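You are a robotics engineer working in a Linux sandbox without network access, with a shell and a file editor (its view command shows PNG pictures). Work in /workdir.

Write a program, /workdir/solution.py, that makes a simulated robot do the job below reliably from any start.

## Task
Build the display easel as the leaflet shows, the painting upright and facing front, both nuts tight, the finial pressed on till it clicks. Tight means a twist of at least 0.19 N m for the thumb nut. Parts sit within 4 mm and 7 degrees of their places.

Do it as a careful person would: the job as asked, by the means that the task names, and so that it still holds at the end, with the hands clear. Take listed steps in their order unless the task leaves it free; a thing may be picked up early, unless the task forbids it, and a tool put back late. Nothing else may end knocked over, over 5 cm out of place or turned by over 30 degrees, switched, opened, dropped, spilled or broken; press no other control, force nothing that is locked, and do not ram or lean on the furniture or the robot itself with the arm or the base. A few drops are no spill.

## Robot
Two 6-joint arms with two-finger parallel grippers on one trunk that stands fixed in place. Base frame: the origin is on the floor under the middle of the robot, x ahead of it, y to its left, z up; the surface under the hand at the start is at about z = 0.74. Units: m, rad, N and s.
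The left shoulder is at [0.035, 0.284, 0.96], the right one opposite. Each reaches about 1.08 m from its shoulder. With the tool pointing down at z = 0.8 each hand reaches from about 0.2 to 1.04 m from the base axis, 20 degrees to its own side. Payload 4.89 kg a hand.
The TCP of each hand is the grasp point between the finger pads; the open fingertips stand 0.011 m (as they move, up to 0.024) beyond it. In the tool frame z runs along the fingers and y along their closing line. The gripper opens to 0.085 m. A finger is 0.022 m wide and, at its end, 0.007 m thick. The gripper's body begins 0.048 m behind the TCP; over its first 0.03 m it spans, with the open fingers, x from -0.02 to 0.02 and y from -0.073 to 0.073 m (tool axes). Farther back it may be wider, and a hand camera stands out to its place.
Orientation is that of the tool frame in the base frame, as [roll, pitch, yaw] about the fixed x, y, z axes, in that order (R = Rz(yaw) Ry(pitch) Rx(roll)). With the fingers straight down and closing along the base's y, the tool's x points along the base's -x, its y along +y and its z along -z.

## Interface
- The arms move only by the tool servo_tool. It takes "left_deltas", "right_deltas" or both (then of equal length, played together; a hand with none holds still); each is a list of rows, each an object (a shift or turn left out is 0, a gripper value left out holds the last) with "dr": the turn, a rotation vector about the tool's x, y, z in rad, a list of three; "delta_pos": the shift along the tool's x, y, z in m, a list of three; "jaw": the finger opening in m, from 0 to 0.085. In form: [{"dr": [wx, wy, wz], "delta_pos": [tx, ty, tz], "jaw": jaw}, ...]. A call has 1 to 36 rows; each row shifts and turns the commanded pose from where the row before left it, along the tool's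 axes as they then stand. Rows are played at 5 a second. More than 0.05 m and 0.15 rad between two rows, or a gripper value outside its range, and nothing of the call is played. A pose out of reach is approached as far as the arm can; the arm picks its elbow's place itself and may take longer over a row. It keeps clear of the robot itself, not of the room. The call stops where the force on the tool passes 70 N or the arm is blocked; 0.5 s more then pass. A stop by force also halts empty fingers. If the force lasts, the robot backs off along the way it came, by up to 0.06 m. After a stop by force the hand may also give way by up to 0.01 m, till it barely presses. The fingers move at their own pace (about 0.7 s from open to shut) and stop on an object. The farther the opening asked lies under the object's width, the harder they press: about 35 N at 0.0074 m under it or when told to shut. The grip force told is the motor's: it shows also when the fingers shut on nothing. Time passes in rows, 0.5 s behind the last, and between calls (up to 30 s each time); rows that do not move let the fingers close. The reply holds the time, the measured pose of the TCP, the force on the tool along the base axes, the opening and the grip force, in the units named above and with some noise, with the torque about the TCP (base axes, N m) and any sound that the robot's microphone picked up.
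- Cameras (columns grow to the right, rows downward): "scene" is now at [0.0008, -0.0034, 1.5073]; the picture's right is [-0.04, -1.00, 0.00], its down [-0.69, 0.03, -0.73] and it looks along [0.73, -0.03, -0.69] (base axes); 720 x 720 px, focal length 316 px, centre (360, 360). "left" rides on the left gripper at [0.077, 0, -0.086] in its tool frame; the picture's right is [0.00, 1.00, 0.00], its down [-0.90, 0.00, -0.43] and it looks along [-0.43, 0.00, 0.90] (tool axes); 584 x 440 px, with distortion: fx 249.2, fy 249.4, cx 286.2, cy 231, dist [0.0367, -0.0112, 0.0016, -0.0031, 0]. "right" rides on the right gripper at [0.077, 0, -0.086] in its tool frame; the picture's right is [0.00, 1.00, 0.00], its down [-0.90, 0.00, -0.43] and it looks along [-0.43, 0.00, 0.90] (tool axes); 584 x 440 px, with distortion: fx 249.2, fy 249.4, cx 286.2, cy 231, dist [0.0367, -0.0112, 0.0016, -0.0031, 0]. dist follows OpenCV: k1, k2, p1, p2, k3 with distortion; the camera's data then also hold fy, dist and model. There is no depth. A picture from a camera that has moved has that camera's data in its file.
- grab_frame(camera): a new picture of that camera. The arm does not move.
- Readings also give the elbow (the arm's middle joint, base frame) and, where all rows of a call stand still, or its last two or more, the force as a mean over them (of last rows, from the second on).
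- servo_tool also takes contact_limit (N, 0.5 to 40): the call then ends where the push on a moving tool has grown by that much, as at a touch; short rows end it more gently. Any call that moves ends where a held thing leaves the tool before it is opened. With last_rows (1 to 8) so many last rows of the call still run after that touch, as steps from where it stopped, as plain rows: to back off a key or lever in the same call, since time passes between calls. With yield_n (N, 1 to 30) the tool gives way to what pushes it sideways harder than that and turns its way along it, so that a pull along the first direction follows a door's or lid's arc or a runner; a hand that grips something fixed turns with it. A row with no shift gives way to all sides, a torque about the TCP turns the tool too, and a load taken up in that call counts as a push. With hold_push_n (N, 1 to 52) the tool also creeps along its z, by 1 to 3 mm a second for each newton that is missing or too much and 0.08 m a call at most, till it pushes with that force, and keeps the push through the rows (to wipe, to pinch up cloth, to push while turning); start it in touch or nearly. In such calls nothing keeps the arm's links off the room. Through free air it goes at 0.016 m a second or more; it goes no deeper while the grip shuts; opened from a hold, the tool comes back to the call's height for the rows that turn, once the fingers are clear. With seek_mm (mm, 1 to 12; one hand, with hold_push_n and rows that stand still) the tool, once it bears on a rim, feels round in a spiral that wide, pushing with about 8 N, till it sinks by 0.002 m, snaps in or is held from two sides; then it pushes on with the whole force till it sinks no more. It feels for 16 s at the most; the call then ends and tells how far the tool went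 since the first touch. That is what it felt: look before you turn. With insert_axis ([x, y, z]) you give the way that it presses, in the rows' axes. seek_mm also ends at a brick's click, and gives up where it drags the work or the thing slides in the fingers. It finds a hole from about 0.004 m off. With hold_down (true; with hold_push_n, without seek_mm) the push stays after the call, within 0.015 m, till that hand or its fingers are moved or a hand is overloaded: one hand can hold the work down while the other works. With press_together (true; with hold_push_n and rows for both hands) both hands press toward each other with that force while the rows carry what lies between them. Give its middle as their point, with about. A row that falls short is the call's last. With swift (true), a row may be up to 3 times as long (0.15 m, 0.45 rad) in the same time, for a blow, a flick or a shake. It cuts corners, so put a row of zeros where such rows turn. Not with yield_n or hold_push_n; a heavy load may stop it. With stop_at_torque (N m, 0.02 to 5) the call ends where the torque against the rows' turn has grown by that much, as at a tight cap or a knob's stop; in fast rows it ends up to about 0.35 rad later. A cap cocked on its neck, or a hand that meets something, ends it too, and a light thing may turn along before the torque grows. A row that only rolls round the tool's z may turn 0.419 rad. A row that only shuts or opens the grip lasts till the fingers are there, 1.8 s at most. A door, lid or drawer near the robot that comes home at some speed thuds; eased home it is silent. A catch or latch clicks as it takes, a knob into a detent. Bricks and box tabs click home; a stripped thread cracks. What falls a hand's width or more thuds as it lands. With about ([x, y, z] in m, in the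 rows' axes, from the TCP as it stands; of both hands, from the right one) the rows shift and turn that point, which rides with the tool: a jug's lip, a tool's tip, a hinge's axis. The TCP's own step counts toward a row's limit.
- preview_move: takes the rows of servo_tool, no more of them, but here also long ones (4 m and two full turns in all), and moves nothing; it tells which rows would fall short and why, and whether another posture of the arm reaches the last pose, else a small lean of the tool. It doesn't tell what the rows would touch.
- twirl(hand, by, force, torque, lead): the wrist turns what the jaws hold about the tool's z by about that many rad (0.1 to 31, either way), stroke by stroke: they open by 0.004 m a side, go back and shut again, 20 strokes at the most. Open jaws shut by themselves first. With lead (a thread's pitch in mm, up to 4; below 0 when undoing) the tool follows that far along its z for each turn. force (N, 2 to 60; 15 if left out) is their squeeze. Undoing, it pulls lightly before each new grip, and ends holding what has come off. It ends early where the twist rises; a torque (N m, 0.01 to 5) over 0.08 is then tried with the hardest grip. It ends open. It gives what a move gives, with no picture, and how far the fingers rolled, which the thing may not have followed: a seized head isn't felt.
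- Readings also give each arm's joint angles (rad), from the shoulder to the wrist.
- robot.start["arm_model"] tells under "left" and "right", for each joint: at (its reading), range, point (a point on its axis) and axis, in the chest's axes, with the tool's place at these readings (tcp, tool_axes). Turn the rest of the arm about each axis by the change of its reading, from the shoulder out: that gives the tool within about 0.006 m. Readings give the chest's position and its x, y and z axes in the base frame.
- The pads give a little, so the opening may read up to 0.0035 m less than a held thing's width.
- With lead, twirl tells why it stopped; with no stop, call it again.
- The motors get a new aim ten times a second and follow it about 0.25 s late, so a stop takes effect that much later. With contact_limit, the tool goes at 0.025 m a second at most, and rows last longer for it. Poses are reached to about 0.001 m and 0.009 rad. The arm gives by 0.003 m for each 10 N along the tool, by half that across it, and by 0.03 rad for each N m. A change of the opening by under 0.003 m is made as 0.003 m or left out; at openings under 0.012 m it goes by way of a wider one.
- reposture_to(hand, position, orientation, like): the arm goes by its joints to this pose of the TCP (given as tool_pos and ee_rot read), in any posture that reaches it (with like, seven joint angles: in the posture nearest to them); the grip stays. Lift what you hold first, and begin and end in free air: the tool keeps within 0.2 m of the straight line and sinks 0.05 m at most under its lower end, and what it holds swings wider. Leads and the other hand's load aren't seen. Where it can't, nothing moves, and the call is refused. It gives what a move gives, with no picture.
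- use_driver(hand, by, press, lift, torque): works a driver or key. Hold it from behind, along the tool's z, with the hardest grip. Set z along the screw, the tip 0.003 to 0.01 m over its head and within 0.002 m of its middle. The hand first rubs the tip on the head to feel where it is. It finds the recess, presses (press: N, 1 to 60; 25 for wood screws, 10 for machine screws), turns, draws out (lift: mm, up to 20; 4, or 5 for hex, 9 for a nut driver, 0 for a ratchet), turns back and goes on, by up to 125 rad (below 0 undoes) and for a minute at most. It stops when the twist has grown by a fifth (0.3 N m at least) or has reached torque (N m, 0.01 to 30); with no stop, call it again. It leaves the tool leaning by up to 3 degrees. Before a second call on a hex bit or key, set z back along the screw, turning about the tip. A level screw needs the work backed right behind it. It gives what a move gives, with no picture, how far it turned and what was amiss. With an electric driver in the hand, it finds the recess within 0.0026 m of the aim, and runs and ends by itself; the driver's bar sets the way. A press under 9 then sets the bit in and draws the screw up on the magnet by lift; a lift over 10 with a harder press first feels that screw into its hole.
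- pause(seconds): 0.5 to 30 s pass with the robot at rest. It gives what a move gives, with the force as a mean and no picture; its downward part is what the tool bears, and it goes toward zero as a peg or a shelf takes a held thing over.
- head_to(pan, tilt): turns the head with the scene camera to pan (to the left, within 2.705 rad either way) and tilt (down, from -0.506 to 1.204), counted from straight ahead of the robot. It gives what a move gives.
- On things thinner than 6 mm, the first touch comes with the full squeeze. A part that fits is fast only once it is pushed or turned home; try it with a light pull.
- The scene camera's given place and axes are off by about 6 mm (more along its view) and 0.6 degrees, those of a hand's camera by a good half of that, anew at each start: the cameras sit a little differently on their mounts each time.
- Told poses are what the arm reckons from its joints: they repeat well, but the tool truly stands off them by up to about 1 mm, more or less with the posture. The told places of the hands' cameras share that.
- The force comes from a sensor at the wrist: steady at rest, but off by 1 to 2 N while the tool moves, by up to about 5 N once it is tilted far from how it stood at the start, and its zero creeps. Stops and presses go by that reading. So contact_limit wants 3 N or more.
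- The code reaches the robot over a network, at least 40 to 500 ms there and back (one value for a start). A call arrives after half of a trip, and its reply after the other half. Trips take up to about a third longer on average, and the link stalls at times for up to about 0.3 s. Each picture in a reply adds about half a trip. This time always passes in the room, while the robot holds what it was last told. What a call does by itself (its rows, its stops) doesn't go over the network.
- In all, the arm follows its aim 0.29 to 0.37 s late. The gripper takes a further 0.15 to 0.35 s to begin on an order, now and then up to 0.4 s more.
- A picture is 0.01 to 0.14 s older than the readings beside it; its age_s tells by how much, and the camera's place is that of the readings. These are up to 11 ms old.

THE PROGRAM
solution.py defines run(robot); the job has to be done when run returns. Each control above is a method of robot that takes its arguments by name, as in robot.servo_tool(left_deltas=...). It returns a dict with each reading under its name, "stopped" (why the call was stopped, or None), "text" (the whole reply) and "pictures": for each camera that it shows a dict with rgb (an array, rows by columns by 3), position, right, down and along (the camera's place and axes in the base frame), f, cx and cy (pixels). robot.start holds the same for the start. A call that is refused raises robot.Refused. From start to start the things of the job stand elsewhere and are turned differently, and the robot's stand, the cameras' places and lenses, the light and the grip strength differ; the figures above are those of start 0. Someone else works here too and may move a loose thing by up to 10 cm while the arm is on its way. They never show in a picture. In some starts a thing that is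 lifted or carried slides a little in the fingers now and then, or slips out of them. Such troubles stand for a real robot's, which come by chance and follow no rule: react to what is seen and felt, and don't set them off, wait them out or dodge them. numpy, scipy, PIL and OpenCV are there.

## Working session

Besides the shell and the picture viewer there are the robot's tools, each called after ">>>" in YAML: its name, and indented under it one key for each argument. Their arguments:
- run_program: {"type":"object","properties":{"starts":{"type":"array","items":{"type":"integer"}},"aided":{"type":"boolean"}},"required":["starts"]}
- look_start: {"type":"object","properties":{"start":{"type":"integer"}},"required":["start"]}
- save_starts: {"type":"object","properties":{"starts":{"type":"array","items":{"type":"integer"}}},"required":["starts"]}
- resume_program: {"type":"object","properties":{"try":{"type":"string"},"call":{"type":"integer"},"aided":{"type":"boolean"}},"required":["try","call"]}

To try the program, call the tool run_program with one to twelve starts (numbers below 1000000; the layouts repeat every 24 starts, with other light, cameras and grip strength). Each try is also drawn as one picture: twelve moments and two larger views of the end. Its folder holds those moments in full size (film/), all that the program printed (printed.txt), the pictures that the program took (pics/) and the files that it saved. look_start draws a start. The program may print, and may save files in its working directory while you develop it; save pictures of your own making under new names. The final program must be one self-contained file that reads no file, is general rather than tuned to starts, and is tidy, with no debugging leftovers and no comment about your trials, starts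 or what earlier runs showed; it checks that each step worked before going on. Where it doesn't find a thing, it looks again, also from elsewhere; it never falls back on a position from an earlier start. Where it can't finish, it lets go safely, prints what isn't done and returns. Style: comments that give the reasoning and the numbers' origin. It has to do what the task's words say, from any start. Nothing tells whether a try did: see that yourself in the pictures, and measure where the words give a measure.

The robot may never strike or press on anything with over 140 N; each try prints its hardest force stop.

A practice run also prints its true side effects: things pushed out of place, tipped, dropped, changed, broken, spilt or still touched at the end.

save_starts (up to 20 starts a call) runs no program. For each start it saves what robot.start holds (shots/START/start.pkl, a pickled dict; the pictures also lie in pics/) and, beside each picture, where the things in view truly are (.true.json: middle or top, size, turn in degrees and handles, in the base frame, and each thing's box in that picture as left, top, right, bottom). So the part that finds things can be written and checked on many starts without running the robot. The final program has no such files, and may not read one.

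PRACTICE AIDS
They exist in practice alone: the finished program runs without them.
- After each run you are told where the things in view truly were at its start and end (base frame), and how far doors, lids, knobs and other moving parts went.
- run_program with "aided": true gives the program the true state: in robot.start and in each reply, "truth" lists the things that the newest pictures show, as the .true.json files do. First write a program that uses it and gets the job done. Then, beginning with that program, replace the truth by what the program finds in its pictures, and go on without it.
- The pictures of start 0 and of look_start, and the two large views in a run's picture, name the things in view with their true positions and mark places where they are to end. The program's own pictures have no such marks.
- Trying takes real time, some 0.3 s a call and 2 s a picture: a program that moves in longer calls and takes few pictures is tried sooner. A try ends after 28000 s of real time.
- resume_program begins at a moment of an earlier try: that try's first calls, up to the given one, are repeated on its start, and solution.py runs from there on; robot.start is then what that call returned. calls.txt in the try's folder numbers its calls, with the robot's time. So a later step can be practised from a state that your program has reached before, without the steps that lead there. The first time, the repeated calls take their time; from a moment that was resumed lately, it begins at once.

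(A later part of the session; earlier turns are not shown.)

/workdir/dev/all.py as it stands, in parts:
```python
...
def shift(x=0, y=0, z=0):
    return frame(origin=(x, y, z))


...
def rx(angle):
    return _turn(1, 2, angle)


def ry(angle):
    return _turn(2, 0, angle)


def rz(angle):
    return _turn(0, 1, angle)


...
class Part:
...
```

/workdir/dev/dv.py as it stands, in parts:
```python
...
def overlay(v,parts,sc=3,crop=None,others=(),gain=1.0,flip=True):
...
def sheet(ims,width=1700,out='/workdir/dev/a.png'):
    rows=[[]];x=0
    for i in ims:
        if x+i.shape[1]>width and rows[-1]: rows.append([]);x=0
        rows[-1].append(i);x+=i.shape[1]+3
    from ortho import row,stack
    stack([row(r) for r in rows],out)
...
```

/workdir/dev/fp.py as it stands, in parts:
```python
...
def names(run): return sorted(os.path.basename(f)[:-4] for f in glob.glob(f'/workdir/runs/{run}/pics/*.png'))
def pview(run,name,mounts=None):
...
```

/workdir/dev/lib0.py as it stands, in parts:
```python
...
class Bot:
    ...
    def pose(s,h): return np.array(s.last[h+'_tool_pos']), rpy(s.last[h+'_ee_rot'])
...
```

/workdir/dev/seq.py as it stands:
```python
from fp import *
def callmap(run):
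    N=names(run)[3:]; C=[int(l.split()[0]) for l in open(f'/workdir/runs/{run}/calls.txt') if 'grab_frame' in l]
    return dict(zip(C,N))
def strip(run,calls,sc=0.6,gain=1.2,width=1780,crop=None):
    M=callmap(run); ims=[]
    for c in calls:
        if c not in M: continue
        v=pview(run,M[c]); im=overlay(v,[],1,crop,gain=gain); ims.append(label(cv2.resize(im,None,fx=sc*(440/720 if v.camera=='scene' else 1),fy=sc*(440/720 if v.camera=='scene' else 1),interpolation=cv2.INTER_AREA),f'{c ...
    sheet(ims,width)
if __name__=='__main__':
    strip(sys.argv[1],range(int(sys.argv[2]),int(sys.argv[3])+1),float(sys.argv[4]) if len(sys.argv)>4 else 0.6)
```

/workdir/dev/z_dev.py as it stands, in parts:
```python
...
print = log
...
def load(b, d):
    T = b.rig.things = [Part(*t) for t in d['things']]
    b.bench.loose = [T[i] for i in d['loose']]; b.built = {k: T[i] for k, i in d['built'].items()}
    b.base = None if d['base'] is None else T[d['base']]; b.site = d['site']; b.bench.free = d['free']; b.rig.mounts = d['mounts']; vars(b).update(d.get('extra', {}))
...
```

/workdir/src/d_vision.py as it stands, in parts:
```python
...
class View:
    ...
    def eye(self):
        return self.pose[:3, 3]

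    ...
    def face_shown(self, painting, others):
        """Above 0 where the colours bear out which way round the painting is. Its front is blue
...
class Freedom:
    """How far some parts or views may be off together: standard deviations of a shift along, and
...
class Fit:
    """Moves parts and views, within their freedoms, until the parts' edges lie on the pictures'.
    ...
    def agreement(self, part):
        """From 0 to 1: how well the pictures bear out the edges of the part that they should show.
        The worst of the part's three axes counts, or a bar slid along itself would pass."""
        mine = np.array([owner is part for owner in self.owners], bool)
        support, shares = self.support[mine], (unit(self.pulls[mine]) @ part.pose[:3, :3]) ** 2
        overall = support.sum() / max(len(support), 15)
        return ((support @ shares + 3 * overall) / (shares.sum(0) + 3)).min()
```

```bash
cd /workdir/dev; export OMP_NUM_THREADS=1 OPENBLAS_NUM_THREADS=1; cat > t10.py <<'E'
from seq import *
# the front look of each 040 run: find the left-hand views that look along +x at the held painting
def merits(p,V,T):
    O=[t for t in T if t is not p]; m=shift(*p.shape.middle)
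    return np.array([sum(v.face_shown(Part('painting',p.pose@m@t@inv(m)),O) for v in V) for t in (np.eye(4),rz(180),ry(180),rx(180))])
ims=[]
for s in (135,136,138,139,140,141,142,143,144):
    run=f'040_start{s}'; N=names(run)
    for i,n in enumerate(N):
        j=json.load(open(f'/workdir/runs/{run}/pics/{n}.json')); a=np.array(j['along']); e=np.array(j['position'])*1000
        if 'left' in n and a[0]>0.8 and e[0]<580 and 850<e[2]<960 and abs(e[1])<200:
            v=pview(run,n); best=[]
            ax=Rotation.from_rotvec([0,0,0]); c=e+200*(np.array(j['along'])*np.cos(np.radians(5))+np.array(j['down'])*np.sin(np.radians(-5)))
            p=Part('painting',shift(*c+(0,0,14))@rz(-90)@rx(-7)); f=Fit([v],[p],[Freedom([p],(8,8,8,1,2,1),p.pose)])
            print(s,n,round(f.agreement(p),2),merits(p,[v],[])); ims.append(cv2.resize(overlay(v,[p],1),None,fx=.6,fy=.6)); break
sheet(ims,1780)
E
python t10.py
```

```text
135 142_left 0.18 [-0.49  0.5  -0.51  0.5 ]
136 328_left 0.85 [ 0.4  -0.29  0.16 -0.26]
138 348_left 0.9 [ 0.47 -0.35  0.23 -0.33]
139 344_left 0.87 [ 0.6  -0.42  0.2  -0.37]
140 386_left 0.71 [ 0.53 -0.48  0.45 -0.49]
141 390_left 0.88 [0 0 0 0]
142 187_left 0.17 [-0.82  0.74 -0.61  0.7 ]
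143 164_left 0.21 [-0.89  0.81 -0.72  0.82]
144 327_left 0.91 [ 0.49 -0.38  0.25 -0.35]
```

View /workdir/dev/a.png

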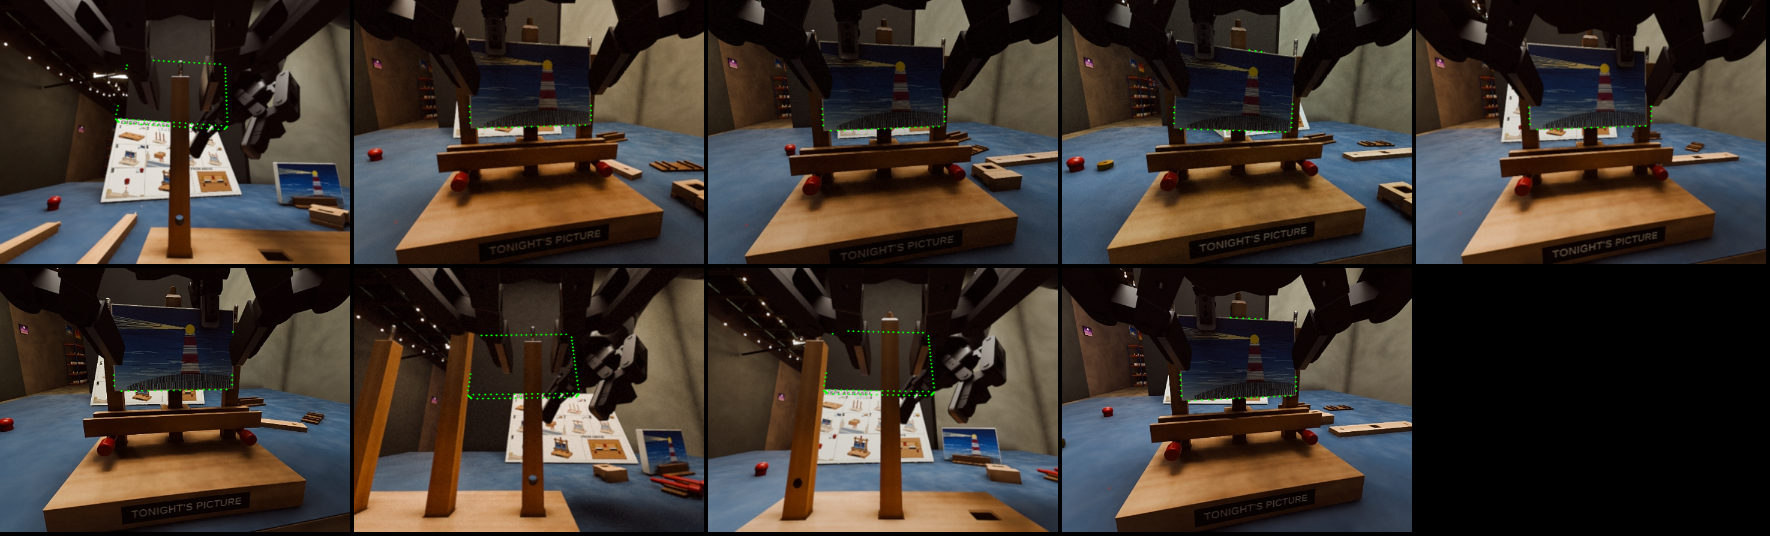

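```bash
cd /workdir; ls; ls src dev; wc -l src/*; cat dev/mk.sh
```

```text
__pycache__
dev
pics
runs
shots
solution.py
src
src_024
src_030
src_032
src_033
src_040
src_041
start0
dev:
__pycache__
a.png
all.py
b.png
cal.py
cfg.py
drops.py
dv.py
e1.py
ed.py
fails
fit005.pkl
fp.py
kin0.py
layouts.png
layouts.py
lib0.py
mb.py
mc.py
mc1.txt
mk.sh
mock.py
mont.py
mp.py
mr.py
mt.py
o1.txt
o2.txt
ortho.py
prof.out
seq.py
sv.py
t.py
t1.py
t10.py
t2.py
t3.py
t4.py
t5.py
t6.py
t7.py
t8.py
t9.py
x_drop.py
x_edge.py
z_dev.py

src:
a_geometry.py
b_parts.py
c_arm.py
d_vision.py
e_find.py
f_motion.py
g_grasp.py
h_table.py
i_build.py
j_insert.py
k_run.py
   266 src/a_geometry.py
    71 src/b_parts.py
    96 src/c_arm.py
   235 src/d_vision.py
   218 src/e_find.py
   251 src/f_motion.py
   157 src/g_grasp.py
   381 src/h_table.py
   251 src/i_build.py
   226 src/j_insert.py
    53 src/k_run.py
  2205 total
#!/bin/bash
# mk.sh [final | 'CFG python']
cd /workdir
if [ "$1" = final ]; then cat src/[a-y]_*.py > solution.py; else (cat src/[a-y]_*.py; echo; echo 'CFG_TEXT = """'; echo -e "$1"; echo '"""'; cat dev/z_dev.py) > solution.py; fi
python -m py_compile solution.py && wc -l solution.py
```

```bash
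cd /workdir; cat src/a_geometry.py src/b_parts.py src/c_arm.py
```

```text
"""Builds the display easel with two arms.

The base is first slid to where both hands reach it, facing the robot. In the leaflet's order, each
part is then looked at, picked up and held just off its seat, where both hand cameras measure it
against the easel; it is put in, and the result is checked before the next step. A part that has been
moved or has slipped is searched for and fetched again. All measuring is done by fitting the parts'
edges to the pictures.

Lengths are in mm and angles in degrees, except where the robot's interface is spoken to.
A pose is a 4 x 4 matrix; in the robot's base frame unless another frame is named.
"""
import itertools
from dataclasses import dataclass

import cv2
import numpy as np
from numpy.linalg import inv, norm
from scipy.spatial.transform import Rotation


class Trouble(Exception):
    """A step did not go as planned; it may be tried again."""


class Astray(Trouble):
    """A part has left the fingers, or is not where it was last seen."""

    def __init__(self, part):
        super().__init__(f'the {part.kind} is not where it should be')
        self.part = part


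# ------------------------------------------------------------------------------------------------
# Poses and boxes
# ------------------------------------------------------------------------------------------------

def frame(axes=None, origin=(0, 0, 0)):
    pose = np.eye(4)
    if axes is not None:
        pose[:3, :3] = axes
    pose[:3, 3] = origin
    return pose


def shift(x=0, y=0, z=0):
    return frame(origin=(x, y, z))


def _turn(i, j, angle):
    pose = np.eye(4)
    pose[i, i] = pose[j, j] = np.cos(np.radians(angle))
    pose[j, i] = np.sin(np.radians(angle))
    pose[i, j] = -pose[j, i]
    return pose


def rx(angle):
    return _turn(1, 2, angle)


def ry(angle):
    return _turn(2, 0, angle)


def rz(angle):
    return _turn(0, 1, angle)


def twist(six):
    """The pose for a shift (first three) and a rotation vector (last three)."""
    return frame(Rotation.from_rotvec(six[3:], degrees=True).as_matrix(), six[:3])


def difference(start, end):
    """Shift and rotation vector that lead from one pose to another, in the first one's axes."""
    step = inv(start) @ end
    return np.r_[step[:3, 3], Rotation.from_matrix(step[:3, :3]).as_rotvec(degrees=True)]


def apply(pose, points):
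    return np.asarray(points, float) @ pose[:3, :3].T + pose[:3, 3]


def unit(vectors):
    return vectors / np.maximum(norm(vectors, axis=-1, keepdims=True), 1e-9)


def heading(vector):
    return np.degrees(np.arctan2(vector[1], vector[0]))


CORNERS = np.array(list(itertools.product((-1, 1), repeat=3)))


class Boxes:
    """A set of boxes, each given by the pose of its middle and its half sizes."""

    def __init__(self, poses=(), halves=()):
        self.poses = np.reshape(poses, (-1, 4, 4))
        self.halves = np.reshape(halves, (-1, 3))

    def __add__(self, other):
        return Boxes(np.r_[self.poses, other.poses], np.r_[self.halves, other.halves])

    def moved(self, pose):
        return Boxes(pose @ self.poses, self.halves)

    def corners(self):
        return (np.einsum('nij,nkj->nki', self.poses[:, :3, :3], CORNERS * self.halves[:, None])
                + self.poses[:, None, :3, 3])

    def gap(self, other, far=60):
        """The least distance between two sets, by separating axes; below 0 where they overlap."""
        mine, theirs = self.corners(), other.corners()
        apart = np.maximum(mine.min(1)[:, None] - theirs.max(1), theirs.min(1) - mine.max(1)[:, None])
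        i, j = np.nonzero(apart.max(2) < far)
        if not len(i):
            return far
        a, b = self.poses[i, :3, :3].transpose(0, 2, 1), other.poses[j, :3, :3].transpose(0, 2, 1)
        axes = unit(np.concatenate([a, b, np.cross(a[:, :, None], b[:, None]).reshape(-1, 9, 3)], 1))
        between = self.poses[i, :3, 3] - other.poses[j, :3, 3]
        gaps = (np.abs(axes @ between[..., None])
                - np.abs(axes @ a.transpose(0, 2, 1)) @ self.halves[i, :, None]
                - np.abs(axes @ b.transpose(0, 2, 1)) @ other.halves[j, :, None])[..., 0]
        gaps[norm(axes, axis=2) < 0.5] = -np.inf
        return min(far, gaps.max(1).min())

    def hide(self, eye, points, grow=0.0):
        """Which points are hidden from the eye. The last 2 mm of a sight line do not count, so
        that a part is not hidden by what it rests on."""
        rays = points - eye
        rays = rays - 2 * unit(rays)
        hidden = np.zeros(len(points), bool)
        lengths = norm(rays, axis=1)
        for pose, half in zip(self.poses, self.halves + grow):
            to_box = pose[:3, 3] - eye
            close = np.flatnonzero(rays @ to_box > lengths * np.sqrt(max(to_box @ to_box - half @ half, 0)))
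            start, way = -to_box @ pose[:3, :3], rays[close] @ pose[:3, :3] + 1e-9
            near, far = (-half - start) / way, (half - start) / way
            enter, leave = np.minimum(near, far).max(1), np.maximum(near, far).min(1)
            hidden[close] |= (enter < leave) & (enter < 1) & (enter > 0)
        return hidden


# ------------------------------------------------------------------------------------------------
# Shapes
# ------------------------------------------------------------------------------------------------

def along(length):
    """Where an edge is sampled, as fractions of its length. Short edges are sampled more densely,
    as holes and ends tell the most."""
    count = int(np.ceil(1.4 * np.sqrt(length)))
    return (np.arange(count) + 1) / (count + 1)


class Block:
    """A cuboid, from a range for each axis (one number r stands for -r to r). With a taper, its
    top face is set in by that much on all sides."""

    def __init__(self, x, y, z, pose=np.eye(4), taper=0):
        low, high = np.array([(-r, r) if np.isscalar(r) else r for r in (x, y, z)], float).T
        self.pose, self.half, self.taper = pose @ shift(*(low + high) / 2), (high - low) / 2, taper
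        self.box = Boxes(self.pose, self.half)

    def _half_at(self, height):
        return self.half - self.taper * (height / self.half[2] + 1) / 2 * [1, 1, 0]

    def contains(self, points):
        points = apply(inv(self.pose), points)
        return (np.abs(points) < self._half_at(points[..., 2:])).all(-1)

    def edges(self):
        corners = apply(self.pose, CORNERS * self._half_at(CORNERS[:, 2:] * self.half[2]))
        for a, b in itertools.combinations(range(8), 2):
            if np.abs(CORNERS[a] - CORNERS[b]).sum() == 2:
                start, end = corners[[a, b]]
                for fraction in along(norm(end - start)):
                    yield start + fraction * (end - start), unit(end - start)

    def hull(self):
        return [point for point, _ in self.edges()]

    def outline(self, eye):
        return ()


class Round:
    """A body of revolution about its own z, from a list of (height, radius). A smooth one has
    edges only at its ends."""

    def __init__(self, profile, pose=np.eye(4), smooth=False):
        self.profile, self.pose, self.smooth = np.array(profile, float), pose, smooth
        heights, radius = self.profile[:, 0], self.profile[:, 1].max()
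        self.box = Block(radius, radius, (heights[0], heights[-1]), pose).box

    def contains(self, points):
        x, y, z = np.moveaxis(apply(inv(self.pose), points), -1, 0)
        return np.hypot(x, y) < np.interp(z, *self.profile.T, left=0, right=0)

    def edges(self):
        return self._rings(self.profile[[0, -1]] if self.smooth else self.profile)

    def hull(self):
        return [point for point, _ in self._rings(self.profile)]

    def _rings(self, profile):
        for height, radius in profile:
            for angle in np.linspace(0, 360, int(7 * np.sqrt(radius)), endpoint=False):
                point = self.pose @ rz(angle) @ shift(radius, 0, height)
                yield point[:3, 3], point[:3, 1]

    def outline(self, eye):
        """Points where the sight line grazes the curved surface."""
        eye = apply(inv(self.pose), eye)
        heights, radii = self.profile.T
        slopes = np.diff(radii) / np.diff(heights)
        cosines = (radii[:-1] + slopes * (eye[2] - heights[:-1])) / max(norm(eye[:2]), 1e-6)
        angles = np.degrees(np.arccos(np.clip(cosines, -1, 1)))
        for side, k in itertools.product((-1, 1), range(len(angles))):
            turned = self.pose @ rz(heading(eye) + side * angles[k])
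            start, end = apply(turned, [(radii[k], 0, heights[k]), (radii[k + 1], 0, heights[k + 1])])
            for fraction in along(norm(end - start)) if abs(cosines[k]) < 1 else ():
                yield start + fraction * (end - start), unit(end - start)
            # From one cone to the next, the outline runs along the rim between them.
            for angle in np.arange(angles[k - 1] + 5, angles[k], 10) if k else ():
                point = self.pose @ rz(heading(eye) + side * angle) @ shift(radii[k], 0, heights[k])
                yield point[:3, 3], point[:3, 1]


class Shape:
    """Solids less holes, with sample points on the edges that a camera can see."""

    def __init__(self, solids, holes=()):
        self.solids, self.holes = solids, holes
        self.boxes = sum((solid.box for solid in solids), Boxes())
        corners = self.boxes.corners().reshape(-1, 3)
        self.middle = (corners.min(0) + corners.max(0)) / 2
        self.radius = norm(corners - self.middle, axis=1).max()
        samples = np.array([sample for body in (*solids, *holes) for sample in body.edges()])
        # Of twelve probes round a true edge, neither none, nor half, nor all lie in the solid.
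        share = self._probe(samples).sum(1)
        self.samples = samples[(share > 0) & (share != 6) & (share < 12)]
        self.hull = np.concatenate([solid.hull() for solid in solids])
        scattered = np.random.default_rng(0).uniform(corners.min(0), corners.max(0), (400, 3))
        self.inside = scattered[self.contains(scattered[:, None] + CORNERS).all(1)]

    def contains(self, points):
        inside = np.any([solid.contains(points) for solid in self.solids], 0)
        for hole in self.holes:
            inside &= ~hole.contains(points)
        return inside

    def _probe(self, samples):
        points, ways = samples[:, 0], samples[:, 1]
        first = unit(np.cross(ways, np.eye(3)[np.abs(ways).argmin(1)]))
        angles = np.radians(np.arange(15, 360, 30))[:, None]
        ring = np.cos(angles) * first[:, None] + np.sin(angles) * np.cross(ways, first)[:, None]
        return self.contains(points[:, None] + 0.2 * ring)

    def seen_from(self, eye):
        """Points and directions of the edges that the shape itself does not hide from the eye."""
        outline = [sample for solid in self.solids for sample in solid.outline(eye)]
        samples = np.r_[self.samples, np.reshape(outline, (-1, 2, 3))]
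        steps = np.geomspace(0.8, 80, 16)[:, None]
        sight = samples[:, :1] + steps * unit(eye - samples[:, :1])
        return samples[~self.contains(sight).any(1)].transpose(1, 0, 2)


# ------------------------------------------------------------------------------------------------
# The kit. Sizes were measured in close views of the parts. A part's own axes are those of the
# easel it ends up in: x to the right, y to the back, z up.
# ------------------------------------------------------------------------------------------------

TABLE = 740          # height of the table's top, as the task gives it
POST_X = 85          # the outer sockets lie this far from the middle one
POST_Y = 25          # and all three this far behind the middle of the base
SOCKET_FLOOR = 8
BASE_TOP = 32
PEG_HOLE = 52        # heights on an upright, from its foot
SHOULDER = 197.6
STUD_TIP = 220
MAST_TOP = 229       # heights on the mast
PIN_TIP = 238
FINIAL_TOP = 28
PEG_HEAD = 53        # from a peg's shoulder to its outer end
LEAN = 10            # of the ledge's floor, and so of the painting

SHAPES = {
    'base': Shape([Block(120, 75, (0, BASE_TOP))],
                  [hole for x in (-POST_X, 0, POST_X) for hole in (
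                      Block(10.2, 7.2, (SOCKET_FLOOR, BASE_TOP - 1.5), shift(x, POST_Y)),
                      Block(10.2, 7.2, (BASE_TOP - 1.5, BASE_TOP), shift(x, POST_Y), taper=-1.5))]),
    'upright': Shape([Block(10, 7, (0, SHOULDER)), Round([(SHOULDER, 3), (STUD_TIP, 3)])],
                     [Round([(-7, 4), (7, 4)], shift(z=PEG_HOLE) @ rx(90))]),
    'mast': Shape([Block(10, 7, (0, MAST_TOP - 4)), Block(10, 7, (MAST_TOP - 4, MAST_TOP), taper=3),
                   Round([(MAST_TOP, 3.5), (PIN_TIP, 3.5)])]),
    'peg': Shape([Round([(-PEG_HEAD, 7), (-52, 7.8), (-40, 7.8), (-39, 7)], rx(-90)),
                  Round([(-39, 5.5), (0, 5.5)], rx(-90)),
                  Round([(0, 3.7), (16.5, 3.7), (17.5, 2.7)], rx(-90))]),
    'ledge': Shape([Block(21, (-7.5, 16), (0, 20)), Block(110, (-16, -7.5), (0, 20)),
                    Block(110, (-36.5, -16), (0, 6)), Block(110, 10.4, (-6, 0), shift(0, -26.2, 9.8) @ rx(-LEAN)),
                    Block(110, (-43, -36.5), (0, 22))], [Block(10.4, 7.4, (0, 20))]),
    'clamp': Shape([Block(21, 16, (8.5, 24)), Block(21, (9, 16), (0, 8.5)), Block(26, (-36, -16), (8.5, 24)),
                    Block(26, (-36, -28.5), (0, 8.5))], [Block(10.4, 7.4, (8.5, 24))]),
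    'rail': Shape([Block(105, 15, (0, 12))],
                  [Block(10.6, 7.6, (0, 12))] + [Round([(0, 3.5), (12, 3.5)], shift(x)) for x in (-POST_X, POST_X)]),
    'nut': Shape([Round([(0, 7.5), (3, 7.5)]), Round([(3, 12.8), (14, 12.8)])], [Round([(0, 3), (14, 3)])]),
    'finial': Shape([Round([(0, 10), (10.5, 10)]),
                     Round([(10.5, 10), (14, 11.9), (18, 12.5), (22, 11.9), (25.5, 10), (FINIAL_TOP, 7.4)],
                           smooth=True)]),
    'painting': Shape([Block(75.5, 8, (0, 101.3))]),
    # Not of the kit: the painting's holder, the pegs' rest and the leaflet.
    'holder': Shape([Block(50, 30, (0, 6)), Block(50, (-18, -10), (6, 23.5)), Block(50, (10, 18), (6, 23.5))]),
    'rest': Shape([Block(45, 16, (0, 6))] + [Block((6, 9), 16, (6, 11), shift(x) @ rz(angle))
                                             for x in (-24, 24) for angle in (0, 180)]),
    'leaflet': Shape([Block(210, (0, 3), (0, 290), rx(-24)), Block(150, (20, 190), (0, 30))]),
    'leaflet edge': Shape([Block(210, 15, (0, 10))]),
}
STANDS = {'peg': 'rest', 'painting': 'holder'}
POST_KINDS, ROUND_KINDS = ('upright', 'mast'), ('nut', 'finial')


class Part:
    def __init__(self, kind, pose):
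        self.kind, self.shape, self.pose = kind, SHAPES[kind], pose

    @property
    def boxes(self):
        return self.shape.boxes.moved(self.pose)

    @property
    def middle(self):
        return apply(self.pose, self.shape.middle)


def boxes_of(parts):
    return sum((part.boxes for part in parts), Boxes())


# ------------------------------------------------------------------------------------------------
# The arms' geometry. Lengths and joint ranges are those of robot.start['arm_model']; the right
# arm is the mirror image of the left one.
# ------------------------------------------------------------------------------------------------

SHOULDER_AXIS = shift(60, 420, 960)
UPPER_ARM, FOREARM, WRIST_SIDE, WRIST_FORE, WRIST_TO_TCP = 425, 392, 134, 100, 242
JOINT_LOW = np.array([-170, -95, 2, -66, 0, -175])      # the fifth joint is kept to one side
JOINT_HIGH = np.array([170, 112, 164, 273, 170, 175])
FLANGE = frame([[-1, 0, 0], [0, 0, -1], [0, -1, 0]])
MIRROR = {'left': np.eye(4), 'right': np.diag([1., -1, 1, 1])}
FULL_OPEN = 85
PAD_HALF = 11


def pointing(yaw=0, tilt=0):
    """Tool axes with the fingers down, then tilted forward and turned to the left."""
    return rz(yaw) @ ry(180 - tilt)


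def arm_frames(side, joints):
    """Frames at the shoulder, the elbow, the three wrist joints and the TCP."""
    q0, q1, q2, q3, q4, q5 = joints
    shoulder = SHOULDER_AXIS @ rz(-q0) @ ry(q1)
    elbow = shoulder @ shift(z=UPPER_ARM) @ ry(q2)
    first = elbow @ shift(z=FOREARM) @ ry(-q3)
    second = first @ shift(y=-WRIST_SIDE)
    third = second @ shift(WRIST_FORE) @ rx(q4)
    tcp = third @ ry(q5) @ FLANGE @ shift(z=WRIST_TO_TCP)
    return MIRROR[side] @ np.array([shoulder, elbow, first, second, third, tcp]) @ MIRROR[side]


def solve_joints(side, pose):
    """The joint angles (elbow up) for a pose of the TCP, or None where it is out of reach."""
    wrist = inv(SHOULDER_AXIS) @ MIRROR[side] @ pose @ MIRROR[side] @ shift(z=-WRIST_TO_TCP)
    radius = norm(wrist[:2, 3])
    if radius < 2 * WRIST_SIDE:
        return None
    q0 = -heading(wrist[:, 3]) - np.degrees(np.arcsin(WRIST_SIDE / radius))
    wrist = rz(q0) @ wrist
    q4 = np.degrees(np.arccos(np.clip(-wrist[1, 2], -1, 1)))
    pitch = np.degrees(np.arctan2(-wrist[0, 2], -wrist[2, 2]))
    x, _, z = wrist[:3, 3] - apply(ry(pitch), (WRIST_FORE, 0, 0))
    cosine = (x * x + z * z - UPPER_ARM ** 2 - FOREARM ** 2) / (2 * UPPER_ARM * FOREARM)
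    if abs(cosine) > 1:
        return None
    q2 = np.degrees(np.arccos(cosine))
    q1 = heading((z, x)) - heading((UPPER_ARM + FOREARM * cosine, FOREARM * np.sqrt(1 - cosine ** 2)))
    roll = (ry(pitch) @ rx(q4)).T @ wrist @ FLANGE.T
    return np.array([q0, q1, q2, q1 + q2 - pitch, q4, heading(roll[0, [0, 2]])])


def joint_margin(joints):
    """How far the arm is from a joint's end, from being stretched out and from a straight wrist."""
    if joints is None:
        return -np.inf
    return min((joints - JOINT_LOW).min(), (JOINT_HIGH - joints).min(), joints[2] - 10, joints[4] - 12)


def fingertip(opening):
    """How far the fingertips stand beyond the TCP: they swing on links 57.5 mm long."""
    return np.sqrt(57.5 ** 2 - (opening / 2 - 5.7) ** 2) - 33


# The two edges at the end of the shut fingers, when these are tilted forward.
LOWER_EDGE, UPPER_EDGE = shift(PAD_HALF, 0, fingertip(0)), shift(-PAD_HALF, 0, fingertip(0))


def finger_boxes(opening):
    """Pads, their carriers, and the links behind them, in the tool's frame."""
    inner, tip = opening / 2, fingertip(opening)
    sizes = [(PAD_HALF, (inner, inner + 7.5), (tip - 38, tip)),
             (8, (inner + 7.5, inner + 13), (tip - 50, tip - 5)),
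             (13.5, (inner, inner + 30), (tip - 58, tip - 36)),
             (13.5, (20, 58 + opening / 6), (-92, tip - 50)),
             (19.5, (min(inner, 17) - 3, inner + 8), (-75, tip - 48))]
    return sum((Block(*size, rz(angle)).box for size in sizes for angle in (0, 180)), Boxes())


# Palm, round body (as an octagon), the plug on its back, the camera and the camera's stalk.
HAND_BODY = sum((block.box for block in [
    Block(30, 38, (-90, -52)), Block(39, 16, (-320, -80)), Block(16, 39, (-320, -80)),
    Block(39, 16, (-320, -80), rz(45)), Block(16, 39, (-320, -80), rz(45)),
    Block((-55, -30), 20, (-120, -60)), Block(18, 18, (-36, 0), shift(77, 0, -86) @ ry(-25.5)),
    Block((35, 80), 12, (-128, -102))]), Boxes())


def link_boxes(side, joints):
    """Upper arm, forearm and wrist housings."""
    shoulder, elbow, first, second = arm_frames(side, joints)[:4]
    inward = (-200, 0) if side == 'left' else (0, 200)
    across = (-180, 60) if side == 'left' else (-60, 180)
    return (Block(60, inward, (0, UPPER_ARM + 60), shoulder).box + Block(50, 50, (0, FOREARM), elbow).box
            + Block(45, across, 45, first).box + Block((-60, WRIST_FORE + 45), 45, 45, second).box)
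```

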